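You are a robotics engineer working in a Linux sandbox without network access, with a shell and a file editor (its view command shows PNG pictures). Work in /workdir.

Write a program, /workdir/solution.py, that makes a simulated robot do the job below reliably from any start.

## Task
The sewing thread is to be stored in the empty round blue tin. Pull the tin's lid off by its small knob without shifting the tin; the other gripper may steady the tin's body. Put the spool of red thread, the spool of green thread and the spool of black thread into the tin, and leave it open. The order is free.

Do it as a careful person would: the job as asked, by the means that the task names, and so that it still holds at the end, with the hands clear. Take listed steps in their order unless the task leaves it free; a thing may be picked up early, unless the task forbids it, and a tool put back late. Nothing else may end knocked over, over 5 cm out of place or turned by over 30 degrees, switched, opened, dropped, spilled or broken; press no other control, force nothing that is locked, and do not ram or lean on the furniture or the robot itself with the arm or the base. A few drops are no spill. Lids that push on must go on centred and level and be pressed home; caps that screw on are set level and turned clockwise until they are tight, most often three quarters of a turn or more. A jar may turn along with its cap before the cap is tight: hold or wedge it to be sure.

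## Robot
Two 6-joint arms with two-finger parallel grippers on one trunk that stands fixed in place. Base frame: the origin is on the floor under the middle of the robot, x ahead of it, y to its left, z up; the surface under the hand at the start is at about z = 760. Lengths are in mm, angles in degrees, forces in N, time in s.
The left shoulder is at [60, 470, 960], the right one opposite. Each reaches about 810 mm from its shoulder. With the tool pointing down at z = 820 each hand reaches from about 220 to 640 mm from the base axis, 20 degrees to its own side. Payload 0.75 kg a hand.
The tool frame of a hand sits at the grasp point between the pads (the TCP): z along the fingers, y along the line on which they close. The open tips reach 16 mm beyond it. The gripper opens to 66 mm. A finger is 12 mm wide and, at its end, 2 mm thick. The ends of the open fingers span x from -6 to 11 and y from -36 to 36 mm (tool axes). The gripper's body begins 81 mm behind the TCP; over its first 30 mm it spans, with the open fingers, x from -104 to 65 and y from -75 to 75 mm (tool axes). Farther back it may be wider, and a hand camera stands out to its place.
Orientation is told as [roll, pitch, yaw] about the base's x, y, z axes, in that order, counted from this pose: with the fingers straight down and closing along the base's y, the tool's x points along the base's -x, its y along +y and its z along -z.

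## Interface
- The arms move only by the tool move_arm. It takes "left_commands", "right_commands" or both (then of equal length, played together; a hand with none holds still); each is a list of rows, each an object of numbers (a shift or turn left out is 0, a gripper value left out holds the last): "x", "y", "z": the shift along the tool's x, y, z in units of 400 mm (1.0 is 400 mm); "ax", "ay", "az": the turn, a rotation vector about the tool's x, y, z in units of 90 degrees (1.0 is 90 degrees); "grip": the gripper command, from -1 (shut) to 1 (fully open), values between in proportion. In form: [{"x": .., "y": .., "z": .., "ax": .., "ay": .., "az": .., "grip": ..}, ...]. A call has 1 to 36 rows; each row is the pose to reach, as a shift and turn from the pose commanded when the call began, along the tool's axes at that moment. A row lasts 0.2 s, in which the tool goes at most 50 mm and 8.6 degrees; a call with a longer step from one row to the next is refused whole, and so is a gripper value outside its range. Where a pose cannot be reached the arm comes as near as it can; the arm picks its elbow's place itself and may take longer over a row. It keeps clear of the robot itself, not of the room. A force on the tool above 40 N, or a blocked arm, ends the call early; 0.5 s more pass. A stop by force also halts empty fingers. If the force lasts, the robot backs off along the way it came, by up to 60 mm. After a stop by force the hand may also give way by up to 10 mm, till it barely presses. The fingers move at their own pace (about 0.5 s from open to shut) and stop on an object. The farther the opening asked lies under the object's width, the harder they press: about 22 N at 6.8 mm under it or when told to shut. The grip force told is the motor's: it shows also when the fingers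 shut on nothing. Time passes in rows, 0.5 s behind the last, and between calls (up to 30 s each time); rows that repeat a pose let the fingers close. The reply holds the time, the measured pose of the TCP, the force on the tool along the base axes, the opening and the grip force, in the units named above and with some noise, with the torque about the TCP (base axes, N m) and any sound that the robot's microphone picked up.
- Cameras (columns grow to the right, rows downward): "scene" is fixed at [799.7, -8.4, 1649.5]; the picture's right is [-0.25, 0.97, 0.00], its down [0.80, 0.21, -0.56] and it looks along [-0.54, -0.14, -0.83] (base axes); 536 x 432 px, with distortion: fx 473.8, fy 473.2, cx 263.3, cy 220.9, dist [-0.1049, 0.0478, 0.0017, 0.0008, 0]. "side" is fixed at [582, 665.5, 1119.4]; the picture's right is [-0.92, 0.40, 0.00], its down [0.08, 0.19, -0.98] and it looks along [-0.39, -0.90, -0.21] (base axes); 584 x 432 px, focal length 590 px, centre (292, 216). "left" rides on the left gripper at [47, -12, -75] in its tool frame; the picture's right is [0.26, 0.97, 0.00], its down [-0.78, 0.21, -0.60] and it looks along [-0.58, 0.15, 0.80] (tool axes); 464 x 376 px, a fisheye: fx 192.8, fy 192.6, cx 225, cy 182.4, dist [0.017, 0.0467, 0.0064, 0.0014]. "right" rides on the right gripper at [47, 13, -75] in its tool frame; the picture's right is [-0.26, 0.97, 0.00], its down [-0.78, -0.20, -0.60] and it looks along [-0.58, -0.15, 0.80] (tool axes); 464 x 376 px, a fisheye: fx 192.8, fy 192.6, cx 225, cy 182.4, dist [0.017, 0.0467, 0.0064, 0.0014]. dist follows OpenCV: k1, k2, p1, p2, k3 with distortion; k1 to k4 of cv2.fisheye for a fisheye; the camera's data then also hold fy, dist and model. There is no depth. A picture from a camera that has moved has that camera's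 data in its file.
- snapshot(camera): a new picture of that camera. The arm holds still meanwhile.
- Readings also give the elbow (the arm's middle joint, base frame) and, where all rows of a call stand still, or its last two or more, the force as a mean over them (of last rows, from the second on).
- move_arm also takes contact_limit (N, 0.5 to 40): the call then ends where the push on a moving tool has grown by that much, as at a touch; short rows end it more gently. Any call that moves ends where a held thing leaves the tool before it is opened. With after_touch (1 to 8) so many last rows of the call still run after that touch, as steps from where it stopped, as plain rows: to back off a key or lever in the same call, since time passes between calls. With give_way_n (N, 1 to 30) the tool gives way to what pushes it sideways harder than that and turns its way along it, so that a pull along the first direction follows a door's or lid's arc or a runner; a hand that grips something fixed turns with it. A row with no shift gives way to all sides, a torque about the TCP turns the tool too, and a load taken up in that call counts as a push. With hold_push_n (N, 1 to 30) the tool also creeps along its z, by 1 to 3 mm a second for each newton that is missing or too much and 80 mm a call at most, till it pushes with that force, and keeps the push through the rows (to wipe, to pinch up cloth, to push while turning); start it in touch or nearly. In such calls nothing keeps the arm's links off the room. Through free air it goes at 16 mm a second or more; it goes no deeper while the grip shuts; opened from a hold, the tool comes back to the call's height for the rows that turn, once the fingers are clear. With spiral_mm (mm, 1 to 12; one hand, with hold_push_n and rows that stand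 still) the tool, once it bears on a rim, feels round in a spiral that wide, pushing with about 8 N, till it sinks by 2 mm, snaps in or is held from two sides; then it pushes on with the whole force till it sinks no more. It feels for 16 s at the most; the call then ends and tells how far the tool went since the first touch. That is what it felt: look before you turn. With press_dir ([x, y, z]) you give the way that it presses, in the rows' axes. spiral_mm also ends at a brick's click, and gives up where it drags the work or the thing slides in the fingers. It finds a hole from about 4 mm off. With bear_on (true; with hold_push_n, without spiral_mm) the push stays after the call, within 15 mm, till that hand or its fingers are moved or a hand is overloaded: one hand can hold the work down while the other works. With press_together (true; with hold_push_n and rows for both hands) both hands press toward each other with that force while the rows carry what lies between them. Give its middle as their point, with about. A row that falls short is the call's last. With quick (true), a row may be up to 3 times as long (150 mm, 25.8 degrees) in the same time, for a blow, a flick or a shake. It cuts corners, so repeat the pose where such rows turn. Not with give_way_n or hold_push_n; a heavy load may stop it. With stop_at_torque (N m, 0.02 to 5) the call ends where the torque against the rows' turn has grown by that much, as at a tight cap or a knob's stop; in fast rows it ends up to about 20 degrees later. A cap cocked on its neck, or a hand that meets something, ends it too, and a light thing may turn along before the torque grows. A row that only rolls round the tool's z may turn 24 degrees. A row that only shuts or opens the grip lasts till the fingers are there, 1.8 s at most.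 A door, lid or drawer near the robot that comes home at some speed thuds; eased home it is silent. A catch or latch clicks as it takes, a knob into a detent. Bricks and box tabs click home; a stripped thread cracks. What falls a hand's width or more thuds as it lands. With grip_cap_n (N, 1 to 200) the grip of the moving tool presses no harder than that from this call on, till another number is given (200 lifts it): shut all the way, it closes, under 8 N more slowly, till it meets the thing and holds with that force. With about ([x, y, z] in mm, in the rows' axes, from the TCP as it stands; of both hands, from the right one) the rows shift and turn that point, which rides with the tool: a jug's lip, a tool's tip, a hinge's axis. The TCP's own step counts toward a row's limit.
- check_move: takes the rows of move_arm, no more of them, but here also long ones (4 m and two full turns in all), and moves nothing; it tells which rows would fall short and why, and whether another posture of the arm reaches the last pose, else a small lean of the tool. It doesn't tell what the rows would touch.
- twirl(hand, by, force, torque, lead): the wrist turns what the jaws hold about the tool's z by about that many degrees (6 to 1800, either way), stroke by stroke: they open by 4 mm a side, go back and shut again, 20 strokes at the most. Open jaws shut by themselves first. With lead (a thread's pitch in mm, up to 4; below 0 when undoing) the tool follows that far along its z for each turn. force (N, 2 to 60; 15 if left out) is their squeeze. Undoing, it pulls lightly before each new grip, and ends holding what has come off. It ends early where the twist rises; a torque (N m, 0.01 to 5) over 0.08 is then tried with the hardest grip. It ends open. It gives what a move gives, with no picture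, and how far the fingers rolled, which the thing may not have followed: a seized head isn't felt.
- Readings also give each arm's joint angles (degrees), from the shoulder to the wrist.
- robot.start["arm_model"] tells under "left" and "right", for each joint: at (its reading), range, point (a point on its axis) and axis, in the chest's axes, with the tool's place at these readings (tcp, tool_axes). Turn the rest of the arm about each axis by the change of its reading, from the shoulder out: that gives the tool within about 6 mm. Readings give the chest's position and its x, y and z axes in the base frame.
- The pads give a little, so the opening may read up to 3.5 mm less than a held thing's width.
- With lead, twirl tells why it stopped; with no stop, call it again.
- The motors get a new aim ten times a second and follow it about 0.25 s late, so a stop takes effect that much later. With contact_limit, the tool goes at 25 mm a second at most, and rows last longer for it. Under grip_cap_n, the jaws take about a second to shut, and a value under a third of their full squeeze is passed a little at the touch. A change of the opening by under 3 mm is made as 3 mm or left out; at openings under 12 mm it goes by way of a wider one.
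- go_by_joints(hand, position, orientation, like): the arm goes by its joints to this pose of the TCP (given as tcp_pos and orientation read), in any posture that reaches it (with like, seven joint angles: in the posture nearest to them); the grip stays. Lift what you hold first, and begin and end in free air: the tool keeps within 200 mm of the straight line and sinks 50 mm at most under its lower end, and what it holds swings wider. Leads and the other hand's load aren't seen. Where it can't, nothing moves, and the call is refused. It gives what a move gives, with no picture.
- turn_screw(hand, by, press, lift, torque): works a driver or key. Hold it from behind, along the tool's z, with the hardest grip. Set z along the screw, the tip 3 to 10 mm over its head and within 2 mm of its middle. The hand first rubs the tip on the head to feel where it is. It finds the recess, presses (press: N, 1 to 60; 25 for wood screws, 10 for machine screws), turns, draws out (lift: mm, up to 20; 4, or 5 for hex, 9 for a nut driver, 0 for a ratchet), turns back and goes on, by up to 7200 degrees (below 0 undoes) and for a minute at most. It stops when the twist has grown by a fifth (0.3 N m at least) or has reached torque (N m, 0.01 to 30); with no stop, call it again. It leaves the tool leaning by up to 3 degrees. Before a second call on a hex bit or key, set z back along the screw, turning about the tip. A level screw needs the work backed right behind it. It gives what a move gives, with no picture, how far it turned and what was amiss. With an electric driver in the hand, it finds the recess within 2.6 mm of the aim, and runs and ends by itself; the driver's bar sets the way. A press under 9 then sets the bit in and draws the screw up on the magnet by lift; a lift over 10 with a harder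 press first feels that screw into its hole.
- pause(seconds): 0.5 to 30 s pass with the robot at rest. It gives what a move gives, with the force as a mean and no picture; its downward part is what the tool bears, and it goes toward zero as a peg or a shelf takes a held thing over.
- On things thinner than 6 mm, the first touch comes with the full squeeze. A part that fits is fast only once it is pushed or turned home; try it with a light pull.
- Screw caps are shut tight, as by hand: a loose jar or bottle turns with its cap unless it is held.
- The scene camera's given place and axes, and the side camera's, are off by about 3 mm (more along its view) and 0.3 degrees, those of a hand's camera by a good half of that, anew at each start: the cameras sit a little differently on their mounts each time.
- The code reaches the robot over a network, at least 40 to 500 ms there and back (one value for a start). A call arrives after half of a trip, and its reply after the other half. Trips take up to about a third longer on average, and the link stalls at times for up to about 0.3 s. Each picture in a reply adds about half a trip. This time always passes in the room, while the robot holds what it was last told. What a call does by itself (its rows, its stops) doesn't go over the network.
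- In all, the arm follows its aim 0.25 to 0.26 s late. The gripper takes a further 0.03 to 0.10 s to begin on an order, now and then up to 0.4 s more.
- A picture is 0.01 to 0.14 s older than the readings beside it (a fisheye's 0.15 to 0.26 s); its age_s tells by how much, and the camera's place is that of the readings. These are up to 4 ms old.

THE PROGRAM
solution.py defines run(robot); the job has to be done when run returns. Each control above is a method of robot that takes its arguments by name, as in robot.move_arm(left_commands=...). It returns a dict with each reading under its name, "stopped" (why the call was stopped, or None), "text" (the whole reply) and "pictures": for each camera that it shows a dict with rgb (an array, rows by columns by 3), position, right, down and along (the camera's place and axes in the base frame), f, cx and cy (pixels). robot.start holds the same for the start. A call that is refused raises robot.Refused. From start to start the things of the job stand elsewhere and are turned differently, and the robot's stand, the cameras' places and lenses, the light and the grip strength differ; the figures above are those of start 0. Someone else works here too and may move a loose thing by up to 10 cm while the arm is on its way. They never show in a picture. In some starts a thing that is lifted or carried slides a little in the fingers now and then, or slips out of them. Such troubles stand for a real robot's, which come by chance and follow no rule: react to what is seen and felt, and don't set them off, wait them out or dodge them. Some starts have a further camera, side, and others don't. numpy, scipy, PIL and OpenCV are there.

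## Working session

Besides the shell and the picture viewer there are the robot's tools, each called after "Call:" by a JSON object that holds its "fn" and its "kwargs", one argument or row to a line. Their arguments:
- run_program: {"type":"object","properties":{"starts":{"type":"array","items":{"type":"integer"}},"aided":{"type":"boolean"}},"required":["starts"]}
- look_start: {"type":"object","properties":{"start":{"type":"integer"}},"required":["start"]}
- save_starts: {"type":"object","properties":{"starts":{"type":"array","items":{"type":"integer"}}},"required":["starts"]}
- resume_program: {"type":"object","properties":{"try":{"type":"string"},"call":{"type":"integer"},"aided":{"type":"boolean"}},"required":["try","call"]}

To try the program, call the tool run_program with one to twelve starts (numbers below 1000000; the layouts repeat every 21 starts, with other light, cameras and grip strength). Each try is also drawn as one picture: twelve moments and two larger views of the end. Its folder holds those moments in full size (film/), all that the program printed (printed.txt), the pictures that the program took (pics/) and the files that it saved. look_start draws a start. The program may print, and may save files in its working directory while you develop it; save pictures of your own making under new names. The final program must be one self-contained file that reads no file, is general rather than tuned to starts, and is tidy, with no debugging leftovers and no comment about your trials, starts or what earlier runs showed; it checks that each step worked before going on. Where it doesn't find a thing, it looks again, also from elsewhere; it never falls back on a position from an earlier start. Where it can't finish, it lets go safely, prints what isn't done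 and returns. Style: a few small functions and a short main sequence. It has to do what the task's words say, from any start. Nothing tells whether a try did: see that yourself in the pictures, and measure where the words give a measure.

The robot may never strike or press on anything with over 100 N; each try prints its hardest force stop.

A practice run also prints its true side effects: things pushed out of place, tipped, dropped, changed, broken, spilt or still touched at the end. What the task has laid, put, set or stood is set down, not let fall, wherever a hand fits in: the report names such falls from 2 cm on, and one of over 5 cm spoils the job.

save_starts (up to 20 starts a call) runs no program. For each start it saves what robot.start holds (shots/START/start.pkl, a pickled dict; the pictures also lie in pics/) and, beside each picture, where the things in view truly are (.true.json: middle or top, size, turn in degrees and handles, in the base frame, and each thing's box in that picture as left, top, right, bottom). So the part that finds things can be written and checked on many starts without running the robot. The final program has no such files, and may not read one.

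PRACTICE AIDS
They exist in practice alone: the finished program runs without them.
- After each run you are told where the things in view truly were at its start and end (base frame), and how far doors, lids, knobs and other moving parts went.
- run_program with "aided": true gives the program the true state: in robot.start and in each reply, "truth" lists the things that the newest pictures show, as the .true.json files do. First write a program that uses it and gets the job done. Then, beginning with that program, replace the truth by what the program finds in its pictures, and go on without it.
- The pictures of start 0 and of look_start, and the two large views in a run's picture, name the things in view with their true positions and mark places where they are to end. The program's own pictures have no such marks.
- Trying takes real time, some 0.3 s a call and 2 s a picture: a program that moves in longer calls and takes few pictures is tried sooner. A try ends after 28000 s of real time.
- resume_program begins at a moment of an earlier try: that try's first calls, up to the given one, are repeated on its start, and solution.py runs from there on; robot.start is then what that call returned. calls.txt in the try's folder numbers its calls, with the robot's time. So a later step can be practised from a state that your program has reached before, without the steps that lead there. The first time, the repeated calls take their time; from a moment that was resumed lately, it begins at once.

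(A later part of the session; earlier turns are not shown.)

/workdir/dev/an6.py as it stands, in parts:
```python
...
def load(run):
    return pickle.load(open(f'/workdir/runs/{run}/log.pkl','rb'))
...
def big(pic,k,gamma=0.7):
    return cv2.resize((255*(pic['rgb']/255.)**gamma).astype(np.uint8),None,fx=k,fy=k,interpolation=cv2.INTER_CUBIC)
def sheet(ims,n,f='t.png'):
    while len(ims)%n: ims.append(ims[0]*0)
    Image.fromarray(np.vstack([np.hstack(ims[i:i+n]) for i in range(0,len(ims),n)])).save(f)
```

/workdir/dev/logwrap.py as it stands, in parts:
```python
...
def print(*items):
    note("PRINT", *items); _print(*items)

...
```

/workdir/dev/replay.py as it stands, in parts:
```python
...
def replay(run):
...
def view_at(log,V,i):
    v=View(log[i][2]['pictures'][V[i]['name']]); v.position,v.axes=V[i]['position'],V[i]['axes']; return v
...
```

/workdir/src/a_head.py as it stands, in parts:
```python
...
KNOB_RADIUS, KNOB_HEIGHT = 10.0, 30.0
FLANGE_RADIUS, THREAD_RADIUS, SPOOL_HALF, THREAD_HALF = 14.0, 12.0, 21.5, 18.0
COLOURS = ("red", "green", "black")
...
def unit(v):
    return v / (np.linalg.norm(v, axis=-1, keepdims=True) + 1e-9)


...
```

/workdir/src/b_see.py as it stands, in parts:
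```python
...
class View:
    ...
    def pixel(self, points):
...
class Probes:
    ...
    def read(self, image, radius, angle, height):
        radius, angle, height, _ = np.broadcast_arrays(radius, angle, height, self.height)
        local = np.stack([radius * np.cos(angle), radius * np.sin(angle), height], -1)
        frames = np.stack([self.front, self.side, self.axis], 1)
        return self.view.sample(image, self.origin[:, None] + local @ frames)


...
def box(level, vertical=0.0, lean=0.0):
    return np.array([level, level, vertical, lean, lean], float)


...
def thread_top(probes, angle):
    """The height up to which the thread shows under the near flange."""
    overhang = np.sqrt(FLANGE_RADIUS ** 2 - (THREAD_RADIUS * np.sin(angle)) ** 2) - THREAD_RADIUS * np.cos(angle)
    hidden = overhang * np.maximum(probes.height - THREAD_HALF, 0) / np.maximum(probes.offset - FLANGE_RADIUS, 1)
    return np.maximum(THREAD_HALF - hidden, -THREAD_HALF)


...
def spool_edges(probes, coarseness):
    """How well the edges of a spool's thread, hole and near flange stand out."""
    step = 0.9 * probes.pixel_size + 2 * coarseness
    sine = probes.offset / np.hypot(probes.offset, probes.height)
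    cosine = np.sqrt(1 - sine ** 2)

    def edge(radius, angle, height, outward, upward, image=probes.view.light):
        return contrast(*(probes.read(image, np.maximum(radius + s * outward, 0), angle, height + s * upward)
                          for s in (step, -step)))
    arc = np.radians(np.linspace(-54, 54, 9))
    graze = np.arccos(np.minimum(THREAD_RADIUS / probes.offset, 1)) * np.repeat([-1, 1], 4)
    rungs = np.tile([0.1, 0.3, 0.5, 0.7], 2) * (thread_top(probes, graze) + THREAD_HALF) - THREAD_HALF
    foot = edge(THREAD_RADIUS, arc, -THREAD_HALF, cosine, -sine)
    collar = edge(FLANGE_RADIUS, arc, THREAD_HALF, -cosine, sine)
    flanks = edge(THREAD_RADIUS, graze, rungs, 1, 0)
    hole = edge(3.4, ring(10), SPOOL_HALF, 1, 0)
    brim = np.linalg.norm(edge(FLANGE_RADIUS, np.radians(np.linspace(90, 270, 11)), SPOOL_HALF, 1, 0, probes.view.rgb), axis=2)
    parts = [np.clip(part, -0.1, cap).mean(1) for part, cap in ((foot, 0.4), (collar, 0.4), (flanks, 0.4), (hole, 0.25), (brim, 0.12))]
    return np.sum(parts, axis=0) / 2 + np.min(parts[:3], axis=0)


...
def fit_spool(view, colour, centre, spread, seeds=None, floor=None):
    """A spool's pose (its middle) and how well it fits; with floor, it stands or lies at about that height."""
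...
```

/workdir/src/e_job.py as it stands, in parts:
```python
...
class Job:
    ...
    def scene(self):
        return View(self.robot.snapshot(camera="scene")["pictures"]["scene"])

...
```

```bash
cd /workdir; cat src/e_job.py dev/logwrap.py dev/build.sh
```

```text
# ---------------------------------------------------------------- the job

class Job:
    """What is known of the things on the table, and the steps that deal with them."""

    def __init__(self, robot):
        self.robot, self.arms = robot, [Arm(robot, "left"), Arm(robot, "right")]
        self.tin = self.lid = None
        self.is_open, self.loose, self.stored = False, {}, {}

    def use(self, arm):
        """Get the other arm out of this one's way."""
        for other in self.arms:
            if other is not arm:
                other.park()
        return arm

    def scene(self):
        return View(self.robot.snapshot(camera="scene")["pictures"]["scene"])

    def look_down(self, arm, ahead, aside, height=290):
        """A hand's view from high up, so far ahead of the tin and to the arm's side of it."""
        position = np.r_[self.tin[:2], TABLE] + [ahead, arm.side * aside, height]
        self.use(arm).travel(position, arm.upright_for(position, 0))
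        return arm.look()

    def views(self):
        """Views of the table from one place after another."""
        self.use(None)
        yield self.scene()
        for (ahead, aside), arm in itertools.product(((-30, 170), (-130, 60), (-15, 400), (80, 230)), self.arms):
            yield self.look_down(arm, ahead, aside, 230)

    def find_tin(self):
        self.use(None)
        for look in [self.scene] + [arm.look for arm in self.arms]:
            pose, fit = fit_tin(look(), [450, 0, TABLE + TIN_HEIGHT], box(300))
            note("tin", pose, fit)
            if fit > 0.07:
                self.tin = pose[:3]
                self.lid = np.r_[pose[:2], LID_SEAT, 0, 0]
                return
        raise Trouble("the tin is not to be seen")

    def align(self, arm, reach=110):
        """Put an arm's readings right by the tin under its camera."""
        mark = self.tin if self.is_open else self.lid[:3]
        seen, fit = (fit_tin if self.is_open else fit_lid)(arm.look(), mark, box(reach, 20))
        note("align", arm.name, seen[:3] - mark, np.degrees(seen[3:]), fit)
        if fit < 0.05:
            raise Trouble("the tin is not where it stood")
        place = arm.level(seen)
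        if apart(place, mark) > 35:
            self.tin[:2] = mark[:2] = place[:2]
        arm.shift = arm.shift + mark - place

    def sight_tin(self, arm):
        self.use(arm).travel(self.tin + 110 * UP - 40 * unit((self.tin - arm.shoulder) * [1, 1, 0]))
        self.align(arm)

    def find_spools(self):
        """Look for the spools whose places aren't known, until each is seen clearly."""
        found = {colour: (0.15, None) for colour in COLOURS if colour not in {**self.loose, **self.stored}}
        for view in self.views() if found else []:
            for colour in found:
                spool, fit = find_spool(view, colour, self.tin, 420)
                note("find", colour, spool, fit)
                if apart(spool, self.tin) > TIN_RADIUS:
                    found[colour] = max(found[colour], (fit * (1 if stands(spool) else 0.7), on_floor(view, spool)), key=first)
            if min(map(first, found.values())) > 0.4:
                break
        self.loose.update({colour: spool for colour, (_, spool) in found.items() if spool is not None})

    def grip_knob(self, arm, axes):
        """Close the fingers on the knob, centred so that they don't shove the tin."""
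        offset = -(TIP - 7) * axes[:, 2]
        knob = self.lid[:3] + KNOB_HEIGHT * axis_of(self.lid)
        arm.travel(knob + offset + 60 * UP, axes)
        self.align(arm)
        knob = self.lid[:3] + KNOB_HEIGHT * axis_of(self.lid)
        for height in (22, 0, 0, 0, 0, 0, 0):
            arm.go(knob + offset + height * UP, axes, within=1.5 if height else 0.8, stride=12)
            knob, fit = fit_knob(arm.look(), knob, 12)
            miss = (knob + offset - arm.position) @ axes
            note("knob", miss, fit)
            if fit < 0.04:
                break
            if np.all(np.abs(miss) < [2.5, 0.7, 2.5]):
                arm.grip(0)
                break
        if not arm.holding:
            raise Trouble("the knob was missed")

    def open_tin(self):
        arm = min(self.arms, key=lambda arm: apart(arm.shoulder, self.tin))
        room, spot = free_spot(self.look_down(arm, -15, 400), arm, self.tin, list(self.loose.values()))
        note("spot", spot, room)
        axes = arm.upright_for(self.tin + 60 * UP)
        self.grip_knob(arm, axes)
        start, axes = arm.position, arm.axes
        arm.go(start + 30 * UP, axes, within=2, stride=3)
        arm.go(start + 55 * UP, axes)
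        self.scene()
        goal = spot + start - self.lid[:3]
        arm.go(np.r_[goal[:2], start[2] + 55], axes)
        arm.set_down(goal, axes, 14)
        arm.grip(OPEN)
        arm.rise(TABLE + 80, stride=10)
        self.lid, self.is_open = np.r_[spot, 0, 0], True

    def drums(self):
        """The tops of the tin and of the lid."""
        return [self.tin, self.lid[:3] + (LID_SKIRT + 6) * UP]

    def spot_spool(self, arm, colour, reach):
        """See a spool again from close by; if it isn't near where it was, its grasp has to be planned anew."""
        view, known = arm.look(), self.loose.pop(colour)
        spool, fit = find_spool(view, colour, known, reach)
        note("spool", colour, spool - known, fit)
        if fit > 0.25:
            self.loose[colour] = spool
            if apart(spool, known) < reach and stands(spool) == stands(known):
                return spool
        else:
            spool, fit = find_spool(view, colour, known, 150)
            note("wider", colour, spool - known, fit)
            if fit > 0.3:
                self.loose[colour] = spool
        raise Trouble(f"the {colour} spool is not where it was")

    def pick(self, arm, colour, lean):
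        """Take a spool; gives its pose in the tool's frame."""
        spool = self.loose[colour]
        others = [spool for other, spool in self.loose.items() if other != colour]
        for reach in (30, 15):
            room, axes = best_grasp(arm, lean, spool, self.drums(), others)
            if axes is None:
                raise Trouble(f"the {colour} spool is out of reach")
            arm.travel(np.r_[spool[:2], CRUISE - 15] + 25 * unit(axes[:, 0] * [1, 1, 0]), axes)
            spool = self.spot_spool(arm, colour, reach)
        for height in (70, 32, 0, 0, 0):
            arm.go(grasp_position(spool, axes) + height * UP, axes, within=1.5 + height / 20, stride=15)
            spool = self.spot_spool(arm, colour, 15)
            miss = (grasp_position(spool, axes) - arm.position) @ axes
            note("miss", miss)
            if np.all(np.abs(miss) < [2, 1.5, 2.5]):
                arm.grip(0)
                break
        if not arm.holding:
            raise Trouble(f"the {colour} spool was missed")
        del self.loose[colour]
        return in_hand(spool, arm.position, arm.axes)

    def see_held(self, arm, view, colour, held):
        """How the spool sits in the fingers now."""
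        spool, fit = fit_spool(view, colour, pose_of(arm.position + arm.axes @ held[:3], arm.axes @ axis_of(held)), box(12, 12, 0.4))
        note("held", in_hand(spool, arm.position, arm.axes) - held, np.degrees(spool[3:]), fit)
        return in_hand(spool, arm.position, arm.axes) if fit > 0.15 else held

    def put_in(self, arm, colour, held, taken):
        """Carry the held spool over the rim and stand it on the tin's floor."""
        arm.rise(TABLE + 70, stride=15)
        arm.rise(CRUISE)
        held = self.see_held(arm, arm.look(), colour, held)
        room, place, axes = best_place(arm, range(0, 40, 3), held, self.tin, taken)
        note("place", place[:3] - self.tin, room)
        for height in (120, 65):
            position = place[:3] - axes @ held[:3] + height * UP
            arm.travel(position, axes) if height > 100 else arm.go(position, axes, within=2, stride=15)
            self.align(arm, 25)
            held = self.see_held(arm, arm.view(), colour, held)
        place = pose_of(place[:3], axes @ axis_of(held))
        place[2] = TABLE + TIN_FLOOR + rest_height(place)
        arm.set_down(place[:3] - axes @ held[:3], axes, 4)
        arm.grip(release_gap(held))
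        arm.rise(TABLE + TIN_HEIGHT + 40, stride=10)
        arm.rise(CRUISE)
        arm.grip(OPEN)
        self.stored[colour] = place
        view = arm.look()
        for other, known in self.stored.items():
            spool, fit = find_spool(view, other, known, 40, TABLE + TIN_FLOOR)
            note("stored", other, spool - known, fit)

    def store_spool(self):
        plans = share_out(self.arms, self.loose, list(self.stored.values()), self.tin, self.drums())
        colour = max(plans, key=lambda colour: plans[colour].room)
        room, arm, lean, _ = plans.pop(colour)
        note("plan", colour, arm.name, lean, room)
        held = self.pick(self.use(arm), colour, lean)
        self.put_in(arm, colour, held, list(self.stored.values()) + [plan.place for plan in plans.values() if plan.arm])


def run(robot):
    job = Job(robot)
    job.find_tin()
    for arm in job.arms:
        job.sight_tin(arm)
    job.find_spools()
    job.open_tin()
    for _ in range(8):
        job.find_spools()
        if not job.loose:
            break
        try:
            job.store_spool()
        except Trouble as trouble:
            print(trouble)
            for arm in job.arms:
                arm.grip(OPEN)
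    job.use(None)


NOTES = []
def note(*items):
    fmt = lambda x: np.array2string(x, precision=1, suppress_small=True) if isinstance(x, np.ndarray) else f"{x:.2f}" if isinstance(x, (float, np.floating)) else str(x)
    NOTES.append(f"{len(globals().get('LOG', [0])) - 1:4d} " + " ".join(map(fmt, items)))

_print = print
def print(*items):
    note("PRINT", *items); _print(*items)

_run = run
def run(robot):
    import pickle, time, traceback
    log = [('start', {}, robot.start)]
    class Spy:
        def __getattr__(self, name):
            item = getattr(robot, name)
            if not callable(item) or isinstance(item, type): return item
            def call(**kw):
                rep = item(**kw); log.append((name, kw, rep))
                if rep.get('stopped'): print('stopped:', str(rep['stopped'])[:150])
                return rep
            return call
    globals()['LOG'] = log
    try: _run(Spy())
    finally:
        pickle.dump(log, open('log.pkl', 'wb'))
        open('notes.txt', 'w').write("\n".join(NOTES) + "\n")
cd /workdir && cat src/*.py dev/logwrap.py > solution.py && python3 -c "import ast;ast.parse(open('solution.py').read())" && wc -l solution.py
```

```bash
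cd /workdir; cat dev/ev.py dev/an6.py dev/replay.py dev/sp1.py dev/tl.py dev/held.py dev/pics.py; ls runs runs/* | head -60
```

```text
import sys,pickle,json,glob,time
import numpy as np, cv2
from PIL import Image
S={}
exec(''.join(open(f).read() for f in sorted(glob.glob('/workdir/src/*.py'))),S)
globals().update({k:v for k,v in S.items() if not k.startswith('__')})
np.set_printoptions(precision=1,suppress=True,linewidth=200)
def ori(rpy): return Rotation.from_euler('xyz',rpy,degrees=True).as_matrix()@TOOL_DOWN
def start(s):
    d=pickle.load(open(f'/workdir/shots/{s}/start.pkl','rb')); th={}
    for f in glob.glob(f'/workdir/shots/{s}/pics/*.true.json'):
        for t in json.load(open(f))['things']: th[(t['name'],tuple(t['centre']))]=t
    return d,list(th.values())
def mount(d,h,pic=None):
    v=View(pic or d['pictures'][h]); R=ori(d[h+'_orientation']); p=np.array(d[h+'_tcp_pos'])
    given=R.T@(v.position-p); v.position=given; v.axes=v.axes@R
    m,val=fit_mount(v,d[h+'_finger_gap']); return m-given,val,v.axes,m
def hand_view(pic,mnt):
    v=View(pic); R=v.axes.T@mnt[2]; v.position=v.position+R@mnt[0]; return v
from ev import *
def load(run):
    return pickle.load(open(f'/workdir/runs/{run}/log.pkl','rb'))
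def shots(log):
    last=log[0][2]
    for i,(n,kw,r) in enumerate(log):
        if n=='move_arm': last=r
        if n=='snapshot': yield i,kw['camera'],r,last
if __name__=='__main__':
    log=load('006_start1')
    print(len(log))
    for i,c,r,last in shots(log):
        print(i,c,last.get(c+'_tcp_pos'),last.get(c+'_orientation'),[(t['name'],t['centre']) for t in r.get('truth',[]) if 'tin' in t['name'] or 'spool' in t['name']][:6])
    print(log[0][2]['truth'])
def mounts(log):
    out={}
    for c in('left','right'):
        v0=View(log[0][2]['pictures'][c]); R0=ori(log[0][2][c+'_orientation']); g=R0.T@(v0.position-np.array(log[0][2][c+'_tcp_pos']))
        c_=[]
        for pic,gap in [(log[0][2]['pictures'][c],66)]+[(r['pictures'][c],last[c+'_finger_gap']) for i,cc,r,last in shots(log) if cc==c]:
            if gap<60: continue
            v=View(pic); v.position=g; v.axes=v0.axes@R0
            m,val=fit_mount(v,gap); c_.append((m-g,val,v0.axes@R0,m))
        out[c]=max(c_,key=lambda x:x[1])
    return out
def circle(p,r,h=0,n=60):
    ax=axis_of(p); a=unit(np.cross(ax,[0.3,1,0.01])); b=np.cross(ax,a); t=ring(n)
    return p[:3]+h*ax+r*(np.outer(np.cos(t),a)+np.outer(np.sin(t),b))
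def draw(im,v,pts,k,col=(255,0,0)):
    for u in v.pixel(pts):
        if np.all(np.abs(u)<3000): cv2.circle(im,tuple(int(x) for x in (u+.5)*k),1,col,-1)
def big(pic,k,gamma=0.7):
    return cv2.resize((255*(pic['rgb']/255.)**gamma).astype(np.uint8),None,fx=k,fy=k,interpolation=cv2.INTER_CUBIC)
def sheet(ims,n,f='t.png'):
    while len(ims)%n: ims.append(ims[0]*0)
    Image.fromarray(np.vstack([np.hstack(ims[i:i+n]) for i in range(0,len(ims),n)])).save(f)
# replays a run's own solution against its log and gathers the corrected hand views
from an6 import *
import types,os
def replay(run):
    cache=f'/workdir/runs/{run}/views.pkl'
    if os.path.exists(cache): return pickle.load(open(cache,'rb'))
    log=load(run); src=open(f'/workdir/runs/{run}/solution.py').read().split('\nNOTES = []')[0]
    G={'note':lambda *a:None,'print':lambda *a:None}; exec(src,G); pos=[0]; out={}
    class R:
        start=log[0][2]; Refused=type('Refused',(Exception,),{})
        def __getattr__(s,n):
            def call(**kw):
                pos[0]+=1; assert log[pos[0]][0]==n,(pos,n); return log[pos[0]][2]
            return call
    view=G['Arm'].view
    def spy(a):
        v=view(a); out[pos[0]]=dict(name=a.name,position=v.position,axes=v.axes,tcp=a.position,tool=a.axes,shift=a.shift.copy(),skew=a.skew.copy(),holding=a.holding); return v
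    G['Arm'].view=spy
    try: G['run'](R())
    except (IndexError,AssertionError) as e: print('replay ended',e)
    pickle.dump(out,open(cache,'wb')); return out
def view_at(log,V,i):
    v=View(log[i][2]['pictures'][V[i]['name']]); v.position,v.axes=V[i]['position'],V[i]['axes']; return v
if __name__=='__main__':
    for r in sys.argv[1:]: print(r,len(replay(r)))
from replay import *
ims=[]
for run,idx in (('007_start8',((187,'red'),(183,'red'),(224,'black'),(229,'black'),(124,'green'),(129,'green'))),('007_start0',((213,'red'),(226,'red'),(96,'green'),(101,'green'),(152,'black'),(157,'black')))):
    log=load(run); V=replay(run)
    for i,col in idx:
        v=view_at(log,V,i); sp=min((t for t in log[i][2]['truth'] if t['name']=='thread spool'),key=lambda t:np.linalg.norm(t['centre']-V[i]['tcp']))
        p,f=fit_spool(v,col,np.r_[sp['centre'],0,0],box(18,14,0.3)); print(run,i,col,p[:3]-sp['centre'],np.degrees(p[3:]),sp['tilt'],'%.2f'%f)
        k=4; im=big(log[i][2]['pictures'][V[i]['name']],k)
        for r,h,c in((14,21.5,(0,0,255)),(14,18,(0,255,0)),(12,-18,(255,255,0)),(14,-21.5,(255,0,255)),(3.4,21.5,(0,255,255))): draw(im,v,circle(p,r,h,36),k,c)
        u=(v.pixel(p[:3])*k).astype(int); ims.append(im[u[1]-230:u[1]+230,u[0]-160:u[0]+160])
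sheet(ims,6)
from an6 import *
# tl.py run [from to]: timeline of true moves, or all calls in a range
log=load(sys.argv[1]); rng=range(int(sys.argv[2]),int(sys.argv[3])+1) if len(sys.argv)>2 else None
prev={}
def things(r):
    out={}
    for t in r.get('truth',[]):
        if t['name']=='trimmings tin': out['tin']=t['centre']+[t['tilt']]
        if t['name']=='lid' and t['size'][0]>150: out['lid']=t['centre']+[t['tilt']]
    return out
for i,(n,kw,r) in enumerate(log):
    th=things(r); ch={k:v for k,v in th.items() if prev.get(k)!=v}; prev.update(th)
    if (rng and i in rng) or (not rng and 'tin' in ch):
        if n=='move_arm':
            c=list(kw)[0].split('_')[0]; w=kw[c+'_commands'][-1]
            print(i,c[0],len(kw[c+'_commands']),np.array([w.get(k,0)*400 for k in 'xyz']),np.array(r[c+'_tcp_pos']),np.array(r[c+'_orientation']),'F',np.array(r[c+'_ft_force']).round().astype(int),'gap',r[c+'_finger_gap'],r['stopped'] or '',*[f'{k} {np.array(v).astype(int)}' for k,v in ch.items()])
        else: print(i,n,kw.get('camera',''),*[f'{k} {np.array(v).astype(int)}' for k,v in ch.items()])
from an6 import *
log=load(sys.argv[1]); last=log[0][2]; c='right'
for i,(n,kw,r) in enumerate(log):
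    if n=='move_arm': last=r; c=list(kw)[0].split('_')[0]
    if int(sys.argv[2])<=i<=int(sys.argv[3]):
        p=np.array(last[c+'_tcp_pos']); sp=min((t for t in r['truth'] if t['name']=='thread spool'),key=lambda t:np.linalg.norm(t['centre']-p))
        print(i,n[:4],p,'spool',sp['centre'],sp['tilt'],'spool-tcp',sp['centre']-p,last[c+'_finger_gap'])
from an6 import *
# pics.py k ncols run:idx,idx ...
k=float(sys.argv[1]); ims=[]
for a in sys.argv[3:]:
    run,idx=a.split(':'); log=load(run)
    for i in idx.split(','):
        pic=list(log[int(i)][2]['pictures'].values())[0]; im=big(pic,k,0.8); im=cv2.resize(im,(int(464*k),int(376*k)))
        cv2.putText(im,f'{run} {i}',(5,int(365*k)),0,0.6,(255,255,0),1); ims.append(im)
sheet(ims,int(sys.argv[2]))
runs:
003_start0
004_start0
005_start0
006_start1
006_start14
006_start16
006_start18
006_start4
006_start8
007_start0
007_start8

runs/003_start0:
calls.txt
film
film.png
log.pkl
pics
printed.txt
solution.py

runs/004_start0:
calls.txt
film
film.png
log.pkl
pics
printed.txt
solution.py

runs/005_start0:
calls.txt
film
film.png
log.pkl
pics
printed.txt
solution.py

runs/006_start1:
calls.txt
film
film.png
log.pkl
pics
printed.txt
solution.py

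runs/006_start14:
calls.txt
film
film.png
log.pkl
pics
printed.txt
solution.py

runs/006_start16:
calls.txt
```

```bash
cd /workdir/dev; python3 sp1.py; python3 - <<'E'
import json,glob
for f in sorted(glob.glob('/workdir/shots/0/pics/*scene.true.json')):
    for t in json.load(open(f))['things']: print(t)
E
```

```text
007_start8 187 red [-4.8 -0.2 -7.2] [2.2 3.4] 0 0.58
007_start8 183 red [-5.2  7.1 -2.1] [-0.5  4.5] 0 0.80
007_start8 224 black [-6.5  6.8  5.2] [-4.7 -8. ] 0 0.66
007_start8 229 black [-5.7  6.3  4.7] [-6.  -8.2] 1 0.63
007_start8 124 green [-0.9  2.3  3.3] [-4.3 -3. ] 0 0.58
007_start8 129 green [-0.8  1.9  3.3] [-4.4 -3.4] 1 0.57
007_start0 213 red [-4.6 -5.5  2.3] [-5.3 -3.8] 0 0.63
007_start0 226 red [-11.7  -5.2   7.8] [-3.2  2.3] 8 0.70
007_start0 96 green [-3.4 -6.2  0.5] [-1.7  1.3] 0 0.52
007_start0 101 green [-2.6 -7.  -0.8] [-1.8  1.4] 0 0.55
007_start0 152 black [-5.5 -2.2  4.5] [-0.9 -1.3] 0 0.60
007_start0 157 black [-4.7 -3.   2.1] [-0.7 -1.5] 1 0.60
{'name': 'trimmings tin', 'centre': [450.0, -100.0, 802.0], 'size': [196.0, 196.0, 85.0], 'yaw': 90.0, 'tilt': 0, 'foot_top_z': [760.0, 845.0], 'box': [215, 327, 312, 365]}
{'name': 'thread spool', 'centre': [339.0, 92.0, 781.0], 'size': [28.0, 28.0, 43.0], 'yaw': -31.0, 'tilt': 0, 'foot_top_z': [760.0, 803.0], 'box': [360, 275, 377, 297]}
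{'name': 'thread spool', 'centre': [308.0, -123.0, 781.0], 'size': [28.0, 28.0, 43.0], 'yaw': 179.0, 'tilt': 0, 'foot_top_z': [760.0, 803.0], 'box': [263, 239, 277, 254]}
{'name': 'thread spool', 'centre': [503.0, -361.0, 781.0], 'size': [28.0, 28.0, 43.0], 'yaw': -118.0, 'tilt': 0, 'foot_top_z': [760.0, 803.0], 'box': [120, 294, 139, 315]}
{'name': 'lid', 'centre': [450.0, -100.0, 848.0], 'size': [202.0, 202.0, 34.0], 'yaw': 90.0, 'tilt': 0, 'foot_top_z': [831.0, 865.0], 'handles': [[450.0, -100.0, 860.0]], 'box': [209, 253, 317, 355]}
```

View /workdir/dev/t.png

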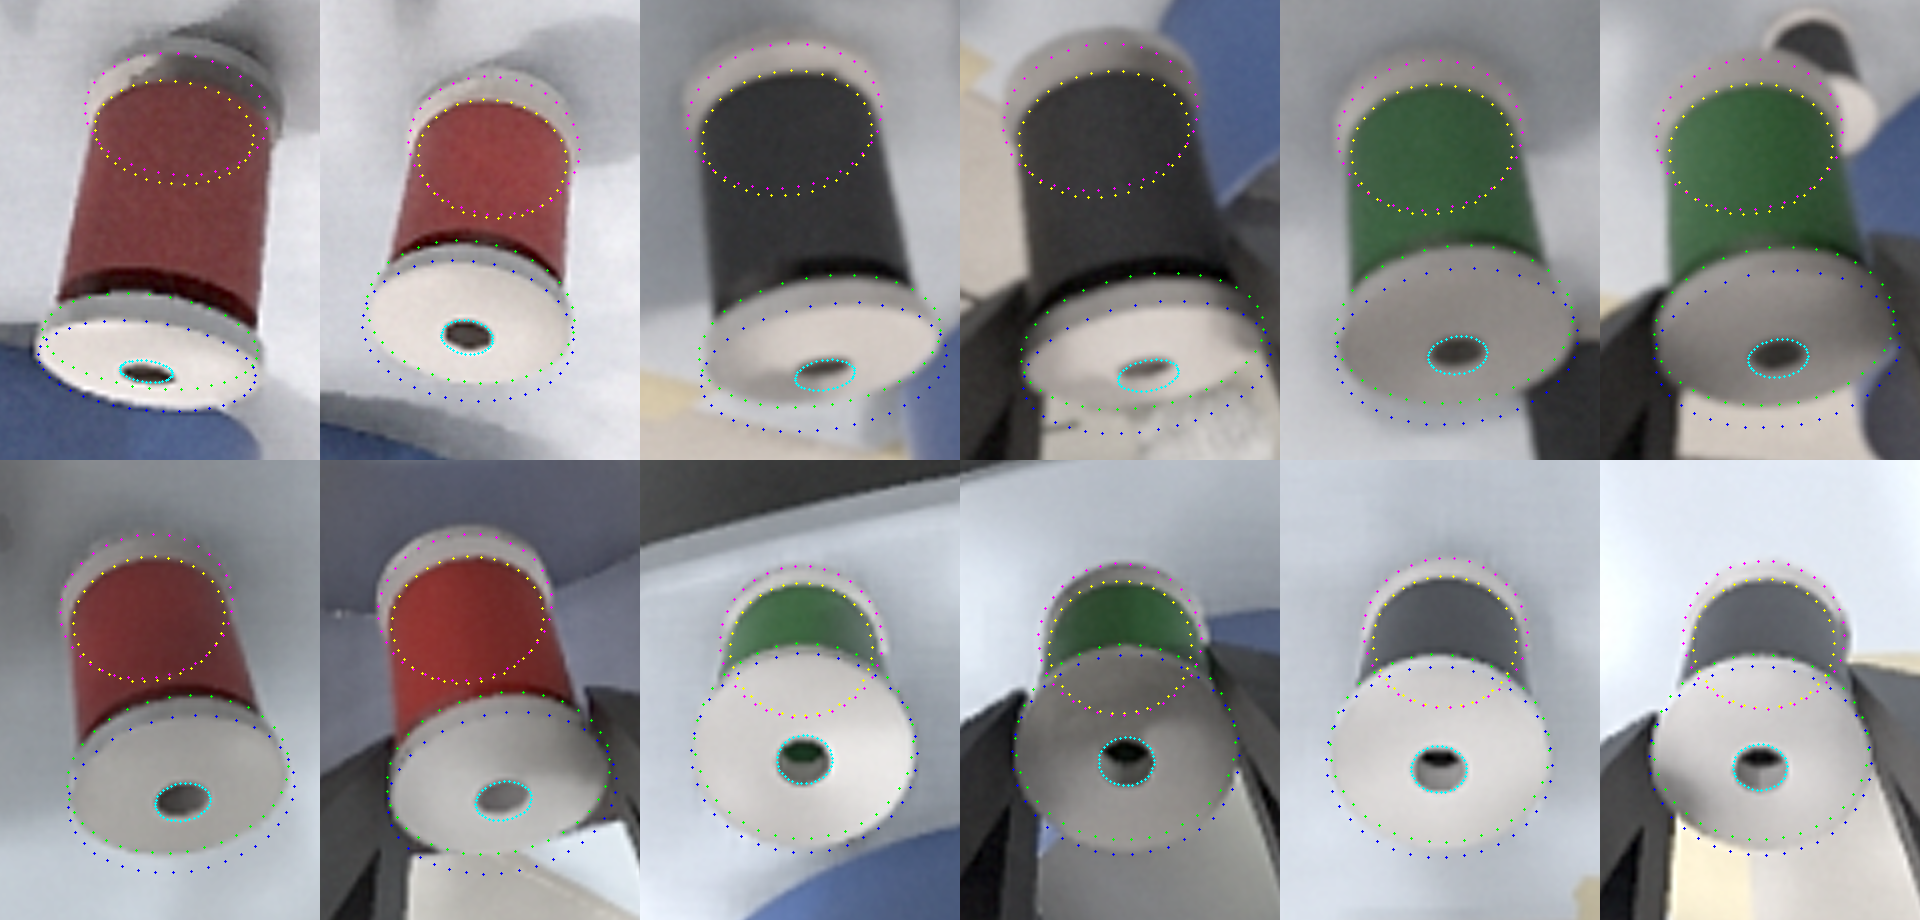

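```bash
cd /workdir/dev; cat > sp2.py <<'E'
from replay import *
import itertools
cases=[]
for run,idx in (('007_start8',((187,'red'),(183,'red'),(224,'black'),(229,'black'),(124,'green'),(129,'green'))),('007_start0',((213,'red'),(96,'green'),(101,'green'),(152,'black'),(157,'black')))):
    log=load(run); V=replay(run)
    for i,col in idx:
        v=view_at(log,V,i); sp=min((t for t in log[i][2]['truth'] if t['name']=='thread spool'),key=lambda t:np.linalg.norm(t['centre']-V[i]['tcp']))
        cases.append((v,col,sp))
for R,H in itertools.product((12,12.4,12.8,13.2),(17.5,18,18.5,19)):
    S['THREAD_RADIUS'],S['THREAD_HALF']=R,H
    out=[]
    for v,col,sp in cases:
        p,f=S['fit_spool'](v,col,np.r_[sp['centre'],0,0],box(18,14,0.3))
        s=unit((v.position-p[:3])[:2])
        out.append((f,np.degrees(p[3:]@s),p[2]-sp['centre'][2]))
    out=np.array(out); print(R,H,'fit %.3f'%out[:,0].mean(),'tilt to cam',out[:,1],'z',out[:,2].mean().round(1))
E
python3 sp2.py
```

```text
12 17.5 fit 0.615 tilt to cam [1.6 3.  7.  7.6 3.1 4.4 5.1 1.7 1.9 0.2 0.1] z 0.8
12 18 fit 0.612 tilt to cam [ 2.5  4.4  9.2 10.2  5.2  5.5  6.2  1.9  2.1  0.9  0.7] z 1.4
12 18.5 fit 0.607 tilt to cam [ 5.   5.6 10.9 11.9  6.2  6.7  7.3  2.4  2.8  1.4  1. ] z 1.8
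12 19 fit 0.602 tilt to cam [ 7.5  6.5 11.9 13.3  7.3  7.9  8.5  2.9  3.2  2.   1.8] z 2.4
12.4 17.5 fit 0.641 tilt to cam [2.1 2.2 5.6 7.3 3.5 4.5 4.7 2.1 2.4 0.7 0.6] z -0.4
12.4 18 fit 0.633 tilt to cam [2.9 3.8 8.5 9.3 4.8 5.5 6.  2.5 2.9 1.3 1.2] z 0.2
12.4 18.5 fit 0.624 tilt to cam [ 5.4  4.3 10.4 10.8  6.   6.9  7.5  2.9  3.7  1.9  1.7] z 0.7
12.4 19 fit 0.618 tilt to cam [ 6.6  5.8 11.4 12.3  7.1  7.9  8.6  3.2  4.1  2.3  2.4] z 1.0
12.8 17.5 fit 0.657 tilt to cam [2.5 1.2 4.3 6.6 3.5 3.3 5.2 2.7 3.  1.4 1.6] z -1.6
12.8 18 fit 0.645 tilt to cam [3.  3.  6.6 8.3 4.8 4.8 6.5 2.9 3.4 2.2 2. ] z -1.2
12.8 18.5 fit 0.634 tilt to cam [6.  4.6 8.1 9.7 6.  6.7 7.6 3.4 3.8 2.7 2.5] z -0.7
12.8 19 fit 0.625 tilt to cam [ 7.5  6.   9.7 11.   7.1  7.8  8.5  3.9  4.   3.2  3.1] z -0.2
13.2 17.5 fit 0.655 tilt to cam [2.4 1.6 4.6 5.8 3.5 3.6 4.9 3.  3.4 1.9 2. ] z -2.7
13.2 18 fit 0.642 tilt to cam [4.  2.7 6.4 7.4 4.9 5.1 6.  3.4 3.9 2.5 2.4] z -2.5
13.2 18.5 fit 0.630 tilt to cam [5.4 4.1 8.3 8.9 6.  6.  7.1 3.9 4.3 3.  3. ] z -2.2
13.2 19 fit 0.618 tilt to cam [ 7.6  5.8  9.6 10.5  7.1  7.3  8.   3.9  5.   3.6  3.9] z -1.7
```

```bash
cd /workdir/dev; sed -i 's/itertools.product((12,12.4,12.8,13.2),(17.5,18,18.5,19))/itertools.product((12.6,13.0),(15.5,16,16.5,17,17.5))/' sp2.py; python3 sp2.py
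```

```text
12.6 15.5 fit 0.676 tilt to cam [-5.  -4.3 -3.4 -1.4 -2.6 -2.5 -1.1  0.4  1.  -1.6 -1.6] z -2.6
12.6 16 fit 0.675 tilt to cam [-3.4 -2.1 -1.5 -0.3 -1.  -1.   0.3  1.1  1.4 -0.9 -0.9] z -2.3
12.6 16.5 fit 0.668 tilt to cam [-1.3 -0.8  0.6  2.3  0.5  0.4  1.8  1.6  1.7 -0.3 -0.3] z -2.0
12.6 17 fit 0.661 tilt to cam [0.7 0.7 2.7 5.3 2.  2.  3.1 1.7 2.1 0.4 0.4] z -1.6
12.6 17.5 fit 0.651 tilt to cam [2.3 2.1 4.8 7.2 3.5 3.4 4.9 2.2 2.4 0.9 0.7] z -1.2
13.0 15.5 fit 0.681 tilt to cam [-4.6 -3.7 -3.3 -1.7 -2.5 -2.1 -0.4  0.9  1.8 -0.9 -0.8] z -3.4
13.0 16 fit 0.682 tilt to cam [-3.  -2.6 -1.4  0.1 -1.  -0.7  0.7  1.5  2.  -0.1 -0.1] z -3.3
13.0 16.5 fit 0.677 tilt to cam [-0.9 -1.5  0.9  1.5  0.6  0.9  2.3  2.   2.3  0.5  0.7] z -3.0
13.0 17 fit 0.669 tilt to cam [0.7 0.1 2.9 3.7 2.  1.8 3.5 2.3 2.9 0.9 1.1] z -2.7
13.0 17.5 fit 0.659 tilt to cam [2.4 1.5 4.7 5.9 3.5 3.8 5.2 2.7 3.2 1.5 1.4] z -2.3
```

```bash
cd /workdir/dev; sed -i 's/= 14.0, 12.0, 21.5, 18.0/= 14.0, 12.7, 21.5, 16.4/' ../src/a_head.py; sed -i 's/(14,18,(0,255,0)),(12,-18,(255,255,0))/(14,THREAD_HALF,(0,255,0)),(THREAD_RADIUS,-THREAD_HALF,(255,255,0))/' sp1.py; python3 sp1.py; python3 - <<'E'
import json,glob,collections
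c=collections.Counter()
for f in sorted(glob.glob('/workdir/shots/*/pics/*.true.json')):
    for t in json.load(open(f))['things']:
        if t['name'] in('thread spool','trimmings tin','lid'): c[t['name'],tuple(t['size'])]+=1
print(c)
E
```

```text
007_start8 187 red [-4.4  1.1 -6.9] [ 2.9 -0.9] 0 0.70
007_start8 183 red [-3.6  2.6 -7.9] [ 1.5 -0.8] 0 0.91
007_start8 224 black [-3.  11.3  0.3] [ 1. -1.] 0 0.76
007_start8 229 black [-2.3 10.7  0.2] [-0.4 -1.6] 1 0.70
007_start8 124 green [ 2.8  4.2 -1.6] [ 0.4 -1. ] 0 0.66
007_start8 129 green [ 3.3  4.  -1.8] [ 0.3 -1.2] 1 0.63
007_start0 213 red [-1.9 -2.  -2.8] [-2.6 -0. ] 0 0.74
007_start0 226 red [-9.1 -2.5  2.1] [-0.2  5.8] 8 0.77
007_start0 96 green [-1.9 -6.5 -2.3] [-1.3  1.6] 0 0.54
007_start0 101 green [-0.7 -7.2 -4.3] [-1.7  0.9] 0 0.55
007_start0 152 black [-3.6 -2.1  0.7] [ 0.2 -2.1] 0 0.64
007_start0 157 black [-4.1 -2.6  1.1] [ 0.1 -2.9] 1 0.60
Counter({('thread spool', (28.0, 28.0, 43.0)): 480, ('trimmings tin', (196.0, 196.0, 85.0)): 160, ('lid', (202.0, 202.0, 34.0)): 160, ('lid', (51.0, 51.0, 15.0)): 28})
```

View /workdir/dev/t.png

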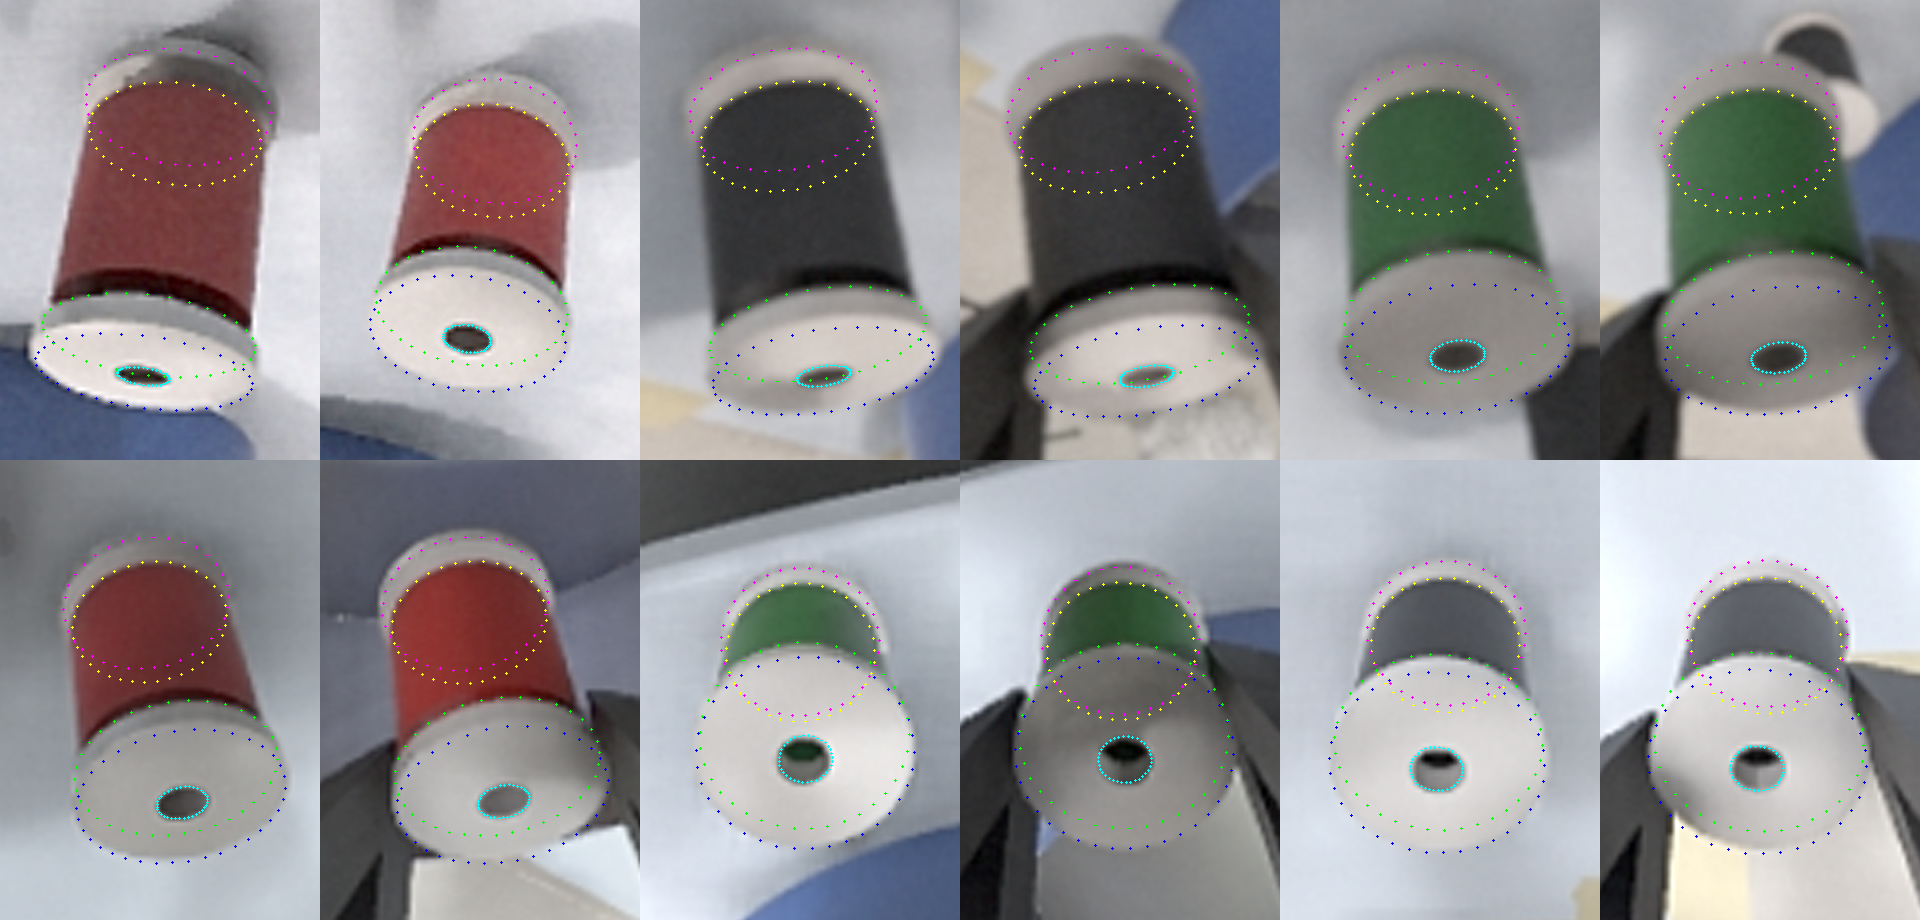

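```bash
cd /workdir/dev; cat > sp3.py <<'E'
from replay import *
from scipy.optimize import minimize
ims=[]
for run,idx in (('007_start8',((187,'red'),(183,'red'),(224,'black'),(124,'green'))),('007_start0',((213,'red'),(226,'red'),(96,'green'),(152,'black')))):
    log=load(run); V=replay(run)
    for i,col in idx:
        v=view_at(log,V,i); sp=min((t for t in log[i][2]['truth'] if t['name']=='thread spool'),key=lambda t:np.linalg.norm(t['centre']-V[i]['tcp']))
        p,f=fit_spool(v,col,np.r_[sp['centre'],0,0],box(18,14,0.3))
        k=8; im=big(log[i][2]['pictures'][V[i]['name']],k,0.6)
        u=(v.pixel(p[:3])*k).astype(int); ims.append(im[u[1]-420:u[1]+420,u[0]-280:u[0]+280])
sheet([ims[i] for i in (0,1,5)],3)
E
python3 sp3.py
```

```text
(no output)
```

View /workdir/dev/t.png

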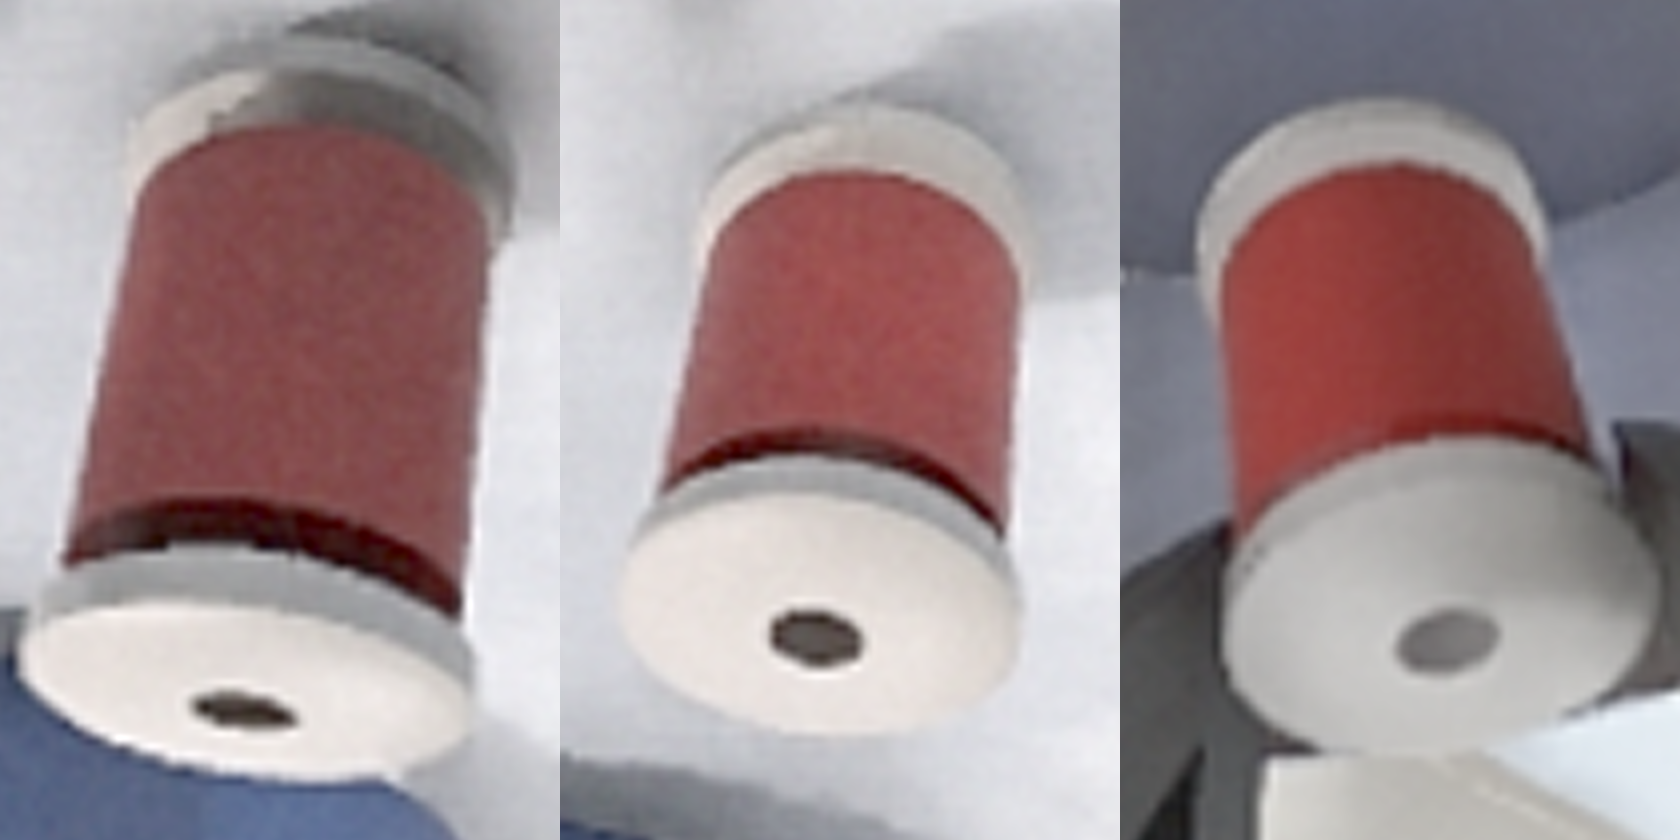

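```bash
cd /workdir; python3 - <<'E'
s=open('src/a_head.py').read()
s=s.replace("FLANGE_RADIUS, THREAD_RADIUS, SPOOL_HALF, THREAD_HALF = 14.0, 12.7, 21.5, 16.4","FLANGE_RADIUS, THREAD_RADIUS = 14.0, 12.4\nSPOOL_HALF, FLANGE_FOOT, THREAD_HALF = 21.5, 18.0, 15.5")
open('src/a_head.py','w').write(s)
s=open('src/b_see.py').read()
s=s.replace("""    hidden = overhang * np.maximum(probes.height - THREAD_HALF, 0) / np.maximum(probes.offset - FLANGE_RADIUS, 1)
    return np.maximum(THREAD_HALF - hidden, -THREAD_HALF)""","""    hidden = overhang * np.maximum(probes.height - FLANGE_FOOT, 0) / np.maximum(probes.offset - FLANGE_RADIUS, 1)
    return np.clip(FLANGE_FOOT - hidden, -THREAD_HALF, THREAD_HALF)""")
s=s.replace("collar = edge(FLANGE_RADIUS, arc, THREAD_HALF,","collar = edge(FLANGE_RADIUS, arc, FLANGE_FOOT,")
open('src/b_see.py','w').write(s)
s=open('dev/sp2.py').read()
s=s.replace("for R,H in itertools.product((12.6,13.0),(15.5,16,16.5,17,17.5)):","for R,F,H in itertools.product((12,12.4,12.8),(17.5,18.5),(14,15,16)):").replace("S['THREAD_RADIUS'],S['THREAD_HALF']=R,H","S['THREAD_RADIUS'],S['FLANGE_FOOT'],S['THREAD_HALF']=R,F,H").replace("print(R,H,","print(R,F,H,")
open('dev/sp2.py','w').write(s)
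E
cd dev; python3 sp2.py
```

```text
12 17.5 14 fit 0.661 tilt to cam [-1.2 -1.9  0.1  0.9 -0.2 -0.5  0.8 -0.1  0.1 -2.  -1.9] z 0.1
12 17.5 15 fit 0.648 tilt to cam [-0.6 -1.3  2.   4.   1.2  1.6  2.4  0.5  0.5 -1.3 -1.2] z 0.3
12 17.5 16 fit 0.637 tilt to cam [ 0.7  1.2  4.2  5.6  2.3  3.   3.4  1.   1.  -0.7 -0.7] z 0.6
12 18.5 14 fit 0.650 tilt to cam [ 1.   0.4  2.5  4.4  1.8  1.5  3.6  0.5  1.2 -0.9 -1.1] z 0.9
12 18.5 15 fit 0.642 tilt to cam [ 1.4  1.5  4.4  6.   2.6  3.3  4.2  1.   1.7 -0.4 -0.6] z 1.1
12 18.5 16 fit 0.634 tilt to cam [2.4 2.9 7.9 7.7 3.7 4.6 5.3 1.4 1.6 0.2 0. ] z 1.4
12.4 17.5 14 fit 0.669 tilt to cam [-1.6 -2.4  0.4  0.9 -0.2 -0.   1.3  0.6  1.  -1.3 -0.9] z -0.9
12.4 17.5 15 fit 0.666 tilt to cam [-0.3 -1.5  1.7  2.3  1.   0.9  2.   1.2  1.1 -0.7 -0.7] z -1.0
12.4 17.5 16 fit 0.658 tilt to cam [ 0.7 -0.2  2.8  4.8  1.9  1.8  3.   1.3  1.6 -0.2 -0.2] z -0.9
12.4 18.5 14 fit 0.651 tilt to cam [ 1.  -0.4  2.7  3.5  2.1  1.7  3.3  0.9  1.6 -0.2 -0.3] z -0.3
12.4 18.5 15 fit 0.650 tilt to cam [1.9 0.5 4.7 5.9 2.8 2.6 4.2 1.5 2.  0.3 0.3] z -0.2
12.4 18.5 16 fit 0.645 tilt to cam [2.4 2.3 5.7 7.1 3.8 4.5 5.5 1.9 2.1 0.7 0.5] z 0.1
12.8 17.5 14 fit 0.657 tilt to cam [-1.6 -2.4  0.4  1.6  0.2  0.3  1.5  1.2  1.5 -0.6 -0.6] z -1.9
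12.8 17.5 15 fit 0.667 tilt to cam [-0.7 -1.2  1.6  2.3  1.1  1.2  2.5  1.4  2.1  0.1  0.2] z -1.9
12.8 17.5 16 fit 0.666 tilt to cam [ 0.6 -0.3  3.1  4.   1.9  2.   3.4  2.   2.5  0.6  0.7] z -1.9
12.8 18.5 14 fit 0.630 tilt to cam [ 0.7 -0.3  3.2  3.8  1.9  1.9  3.2  1.6  2.   0.2  0.5] z -1.4
12.8 18.5 15 fit 0.641 tilt to cam [1.9 0.6 4.  5.  2.9 2.8 4.  2.  2.4 0.9 0.7] z -1.5
12.8 18.5 16 fit 0.645 tilt to cam [2.8 1.5 5.2 5.9 3.9 3.9 5.  2.3 3.  1.3 1.3] z -1.4
```

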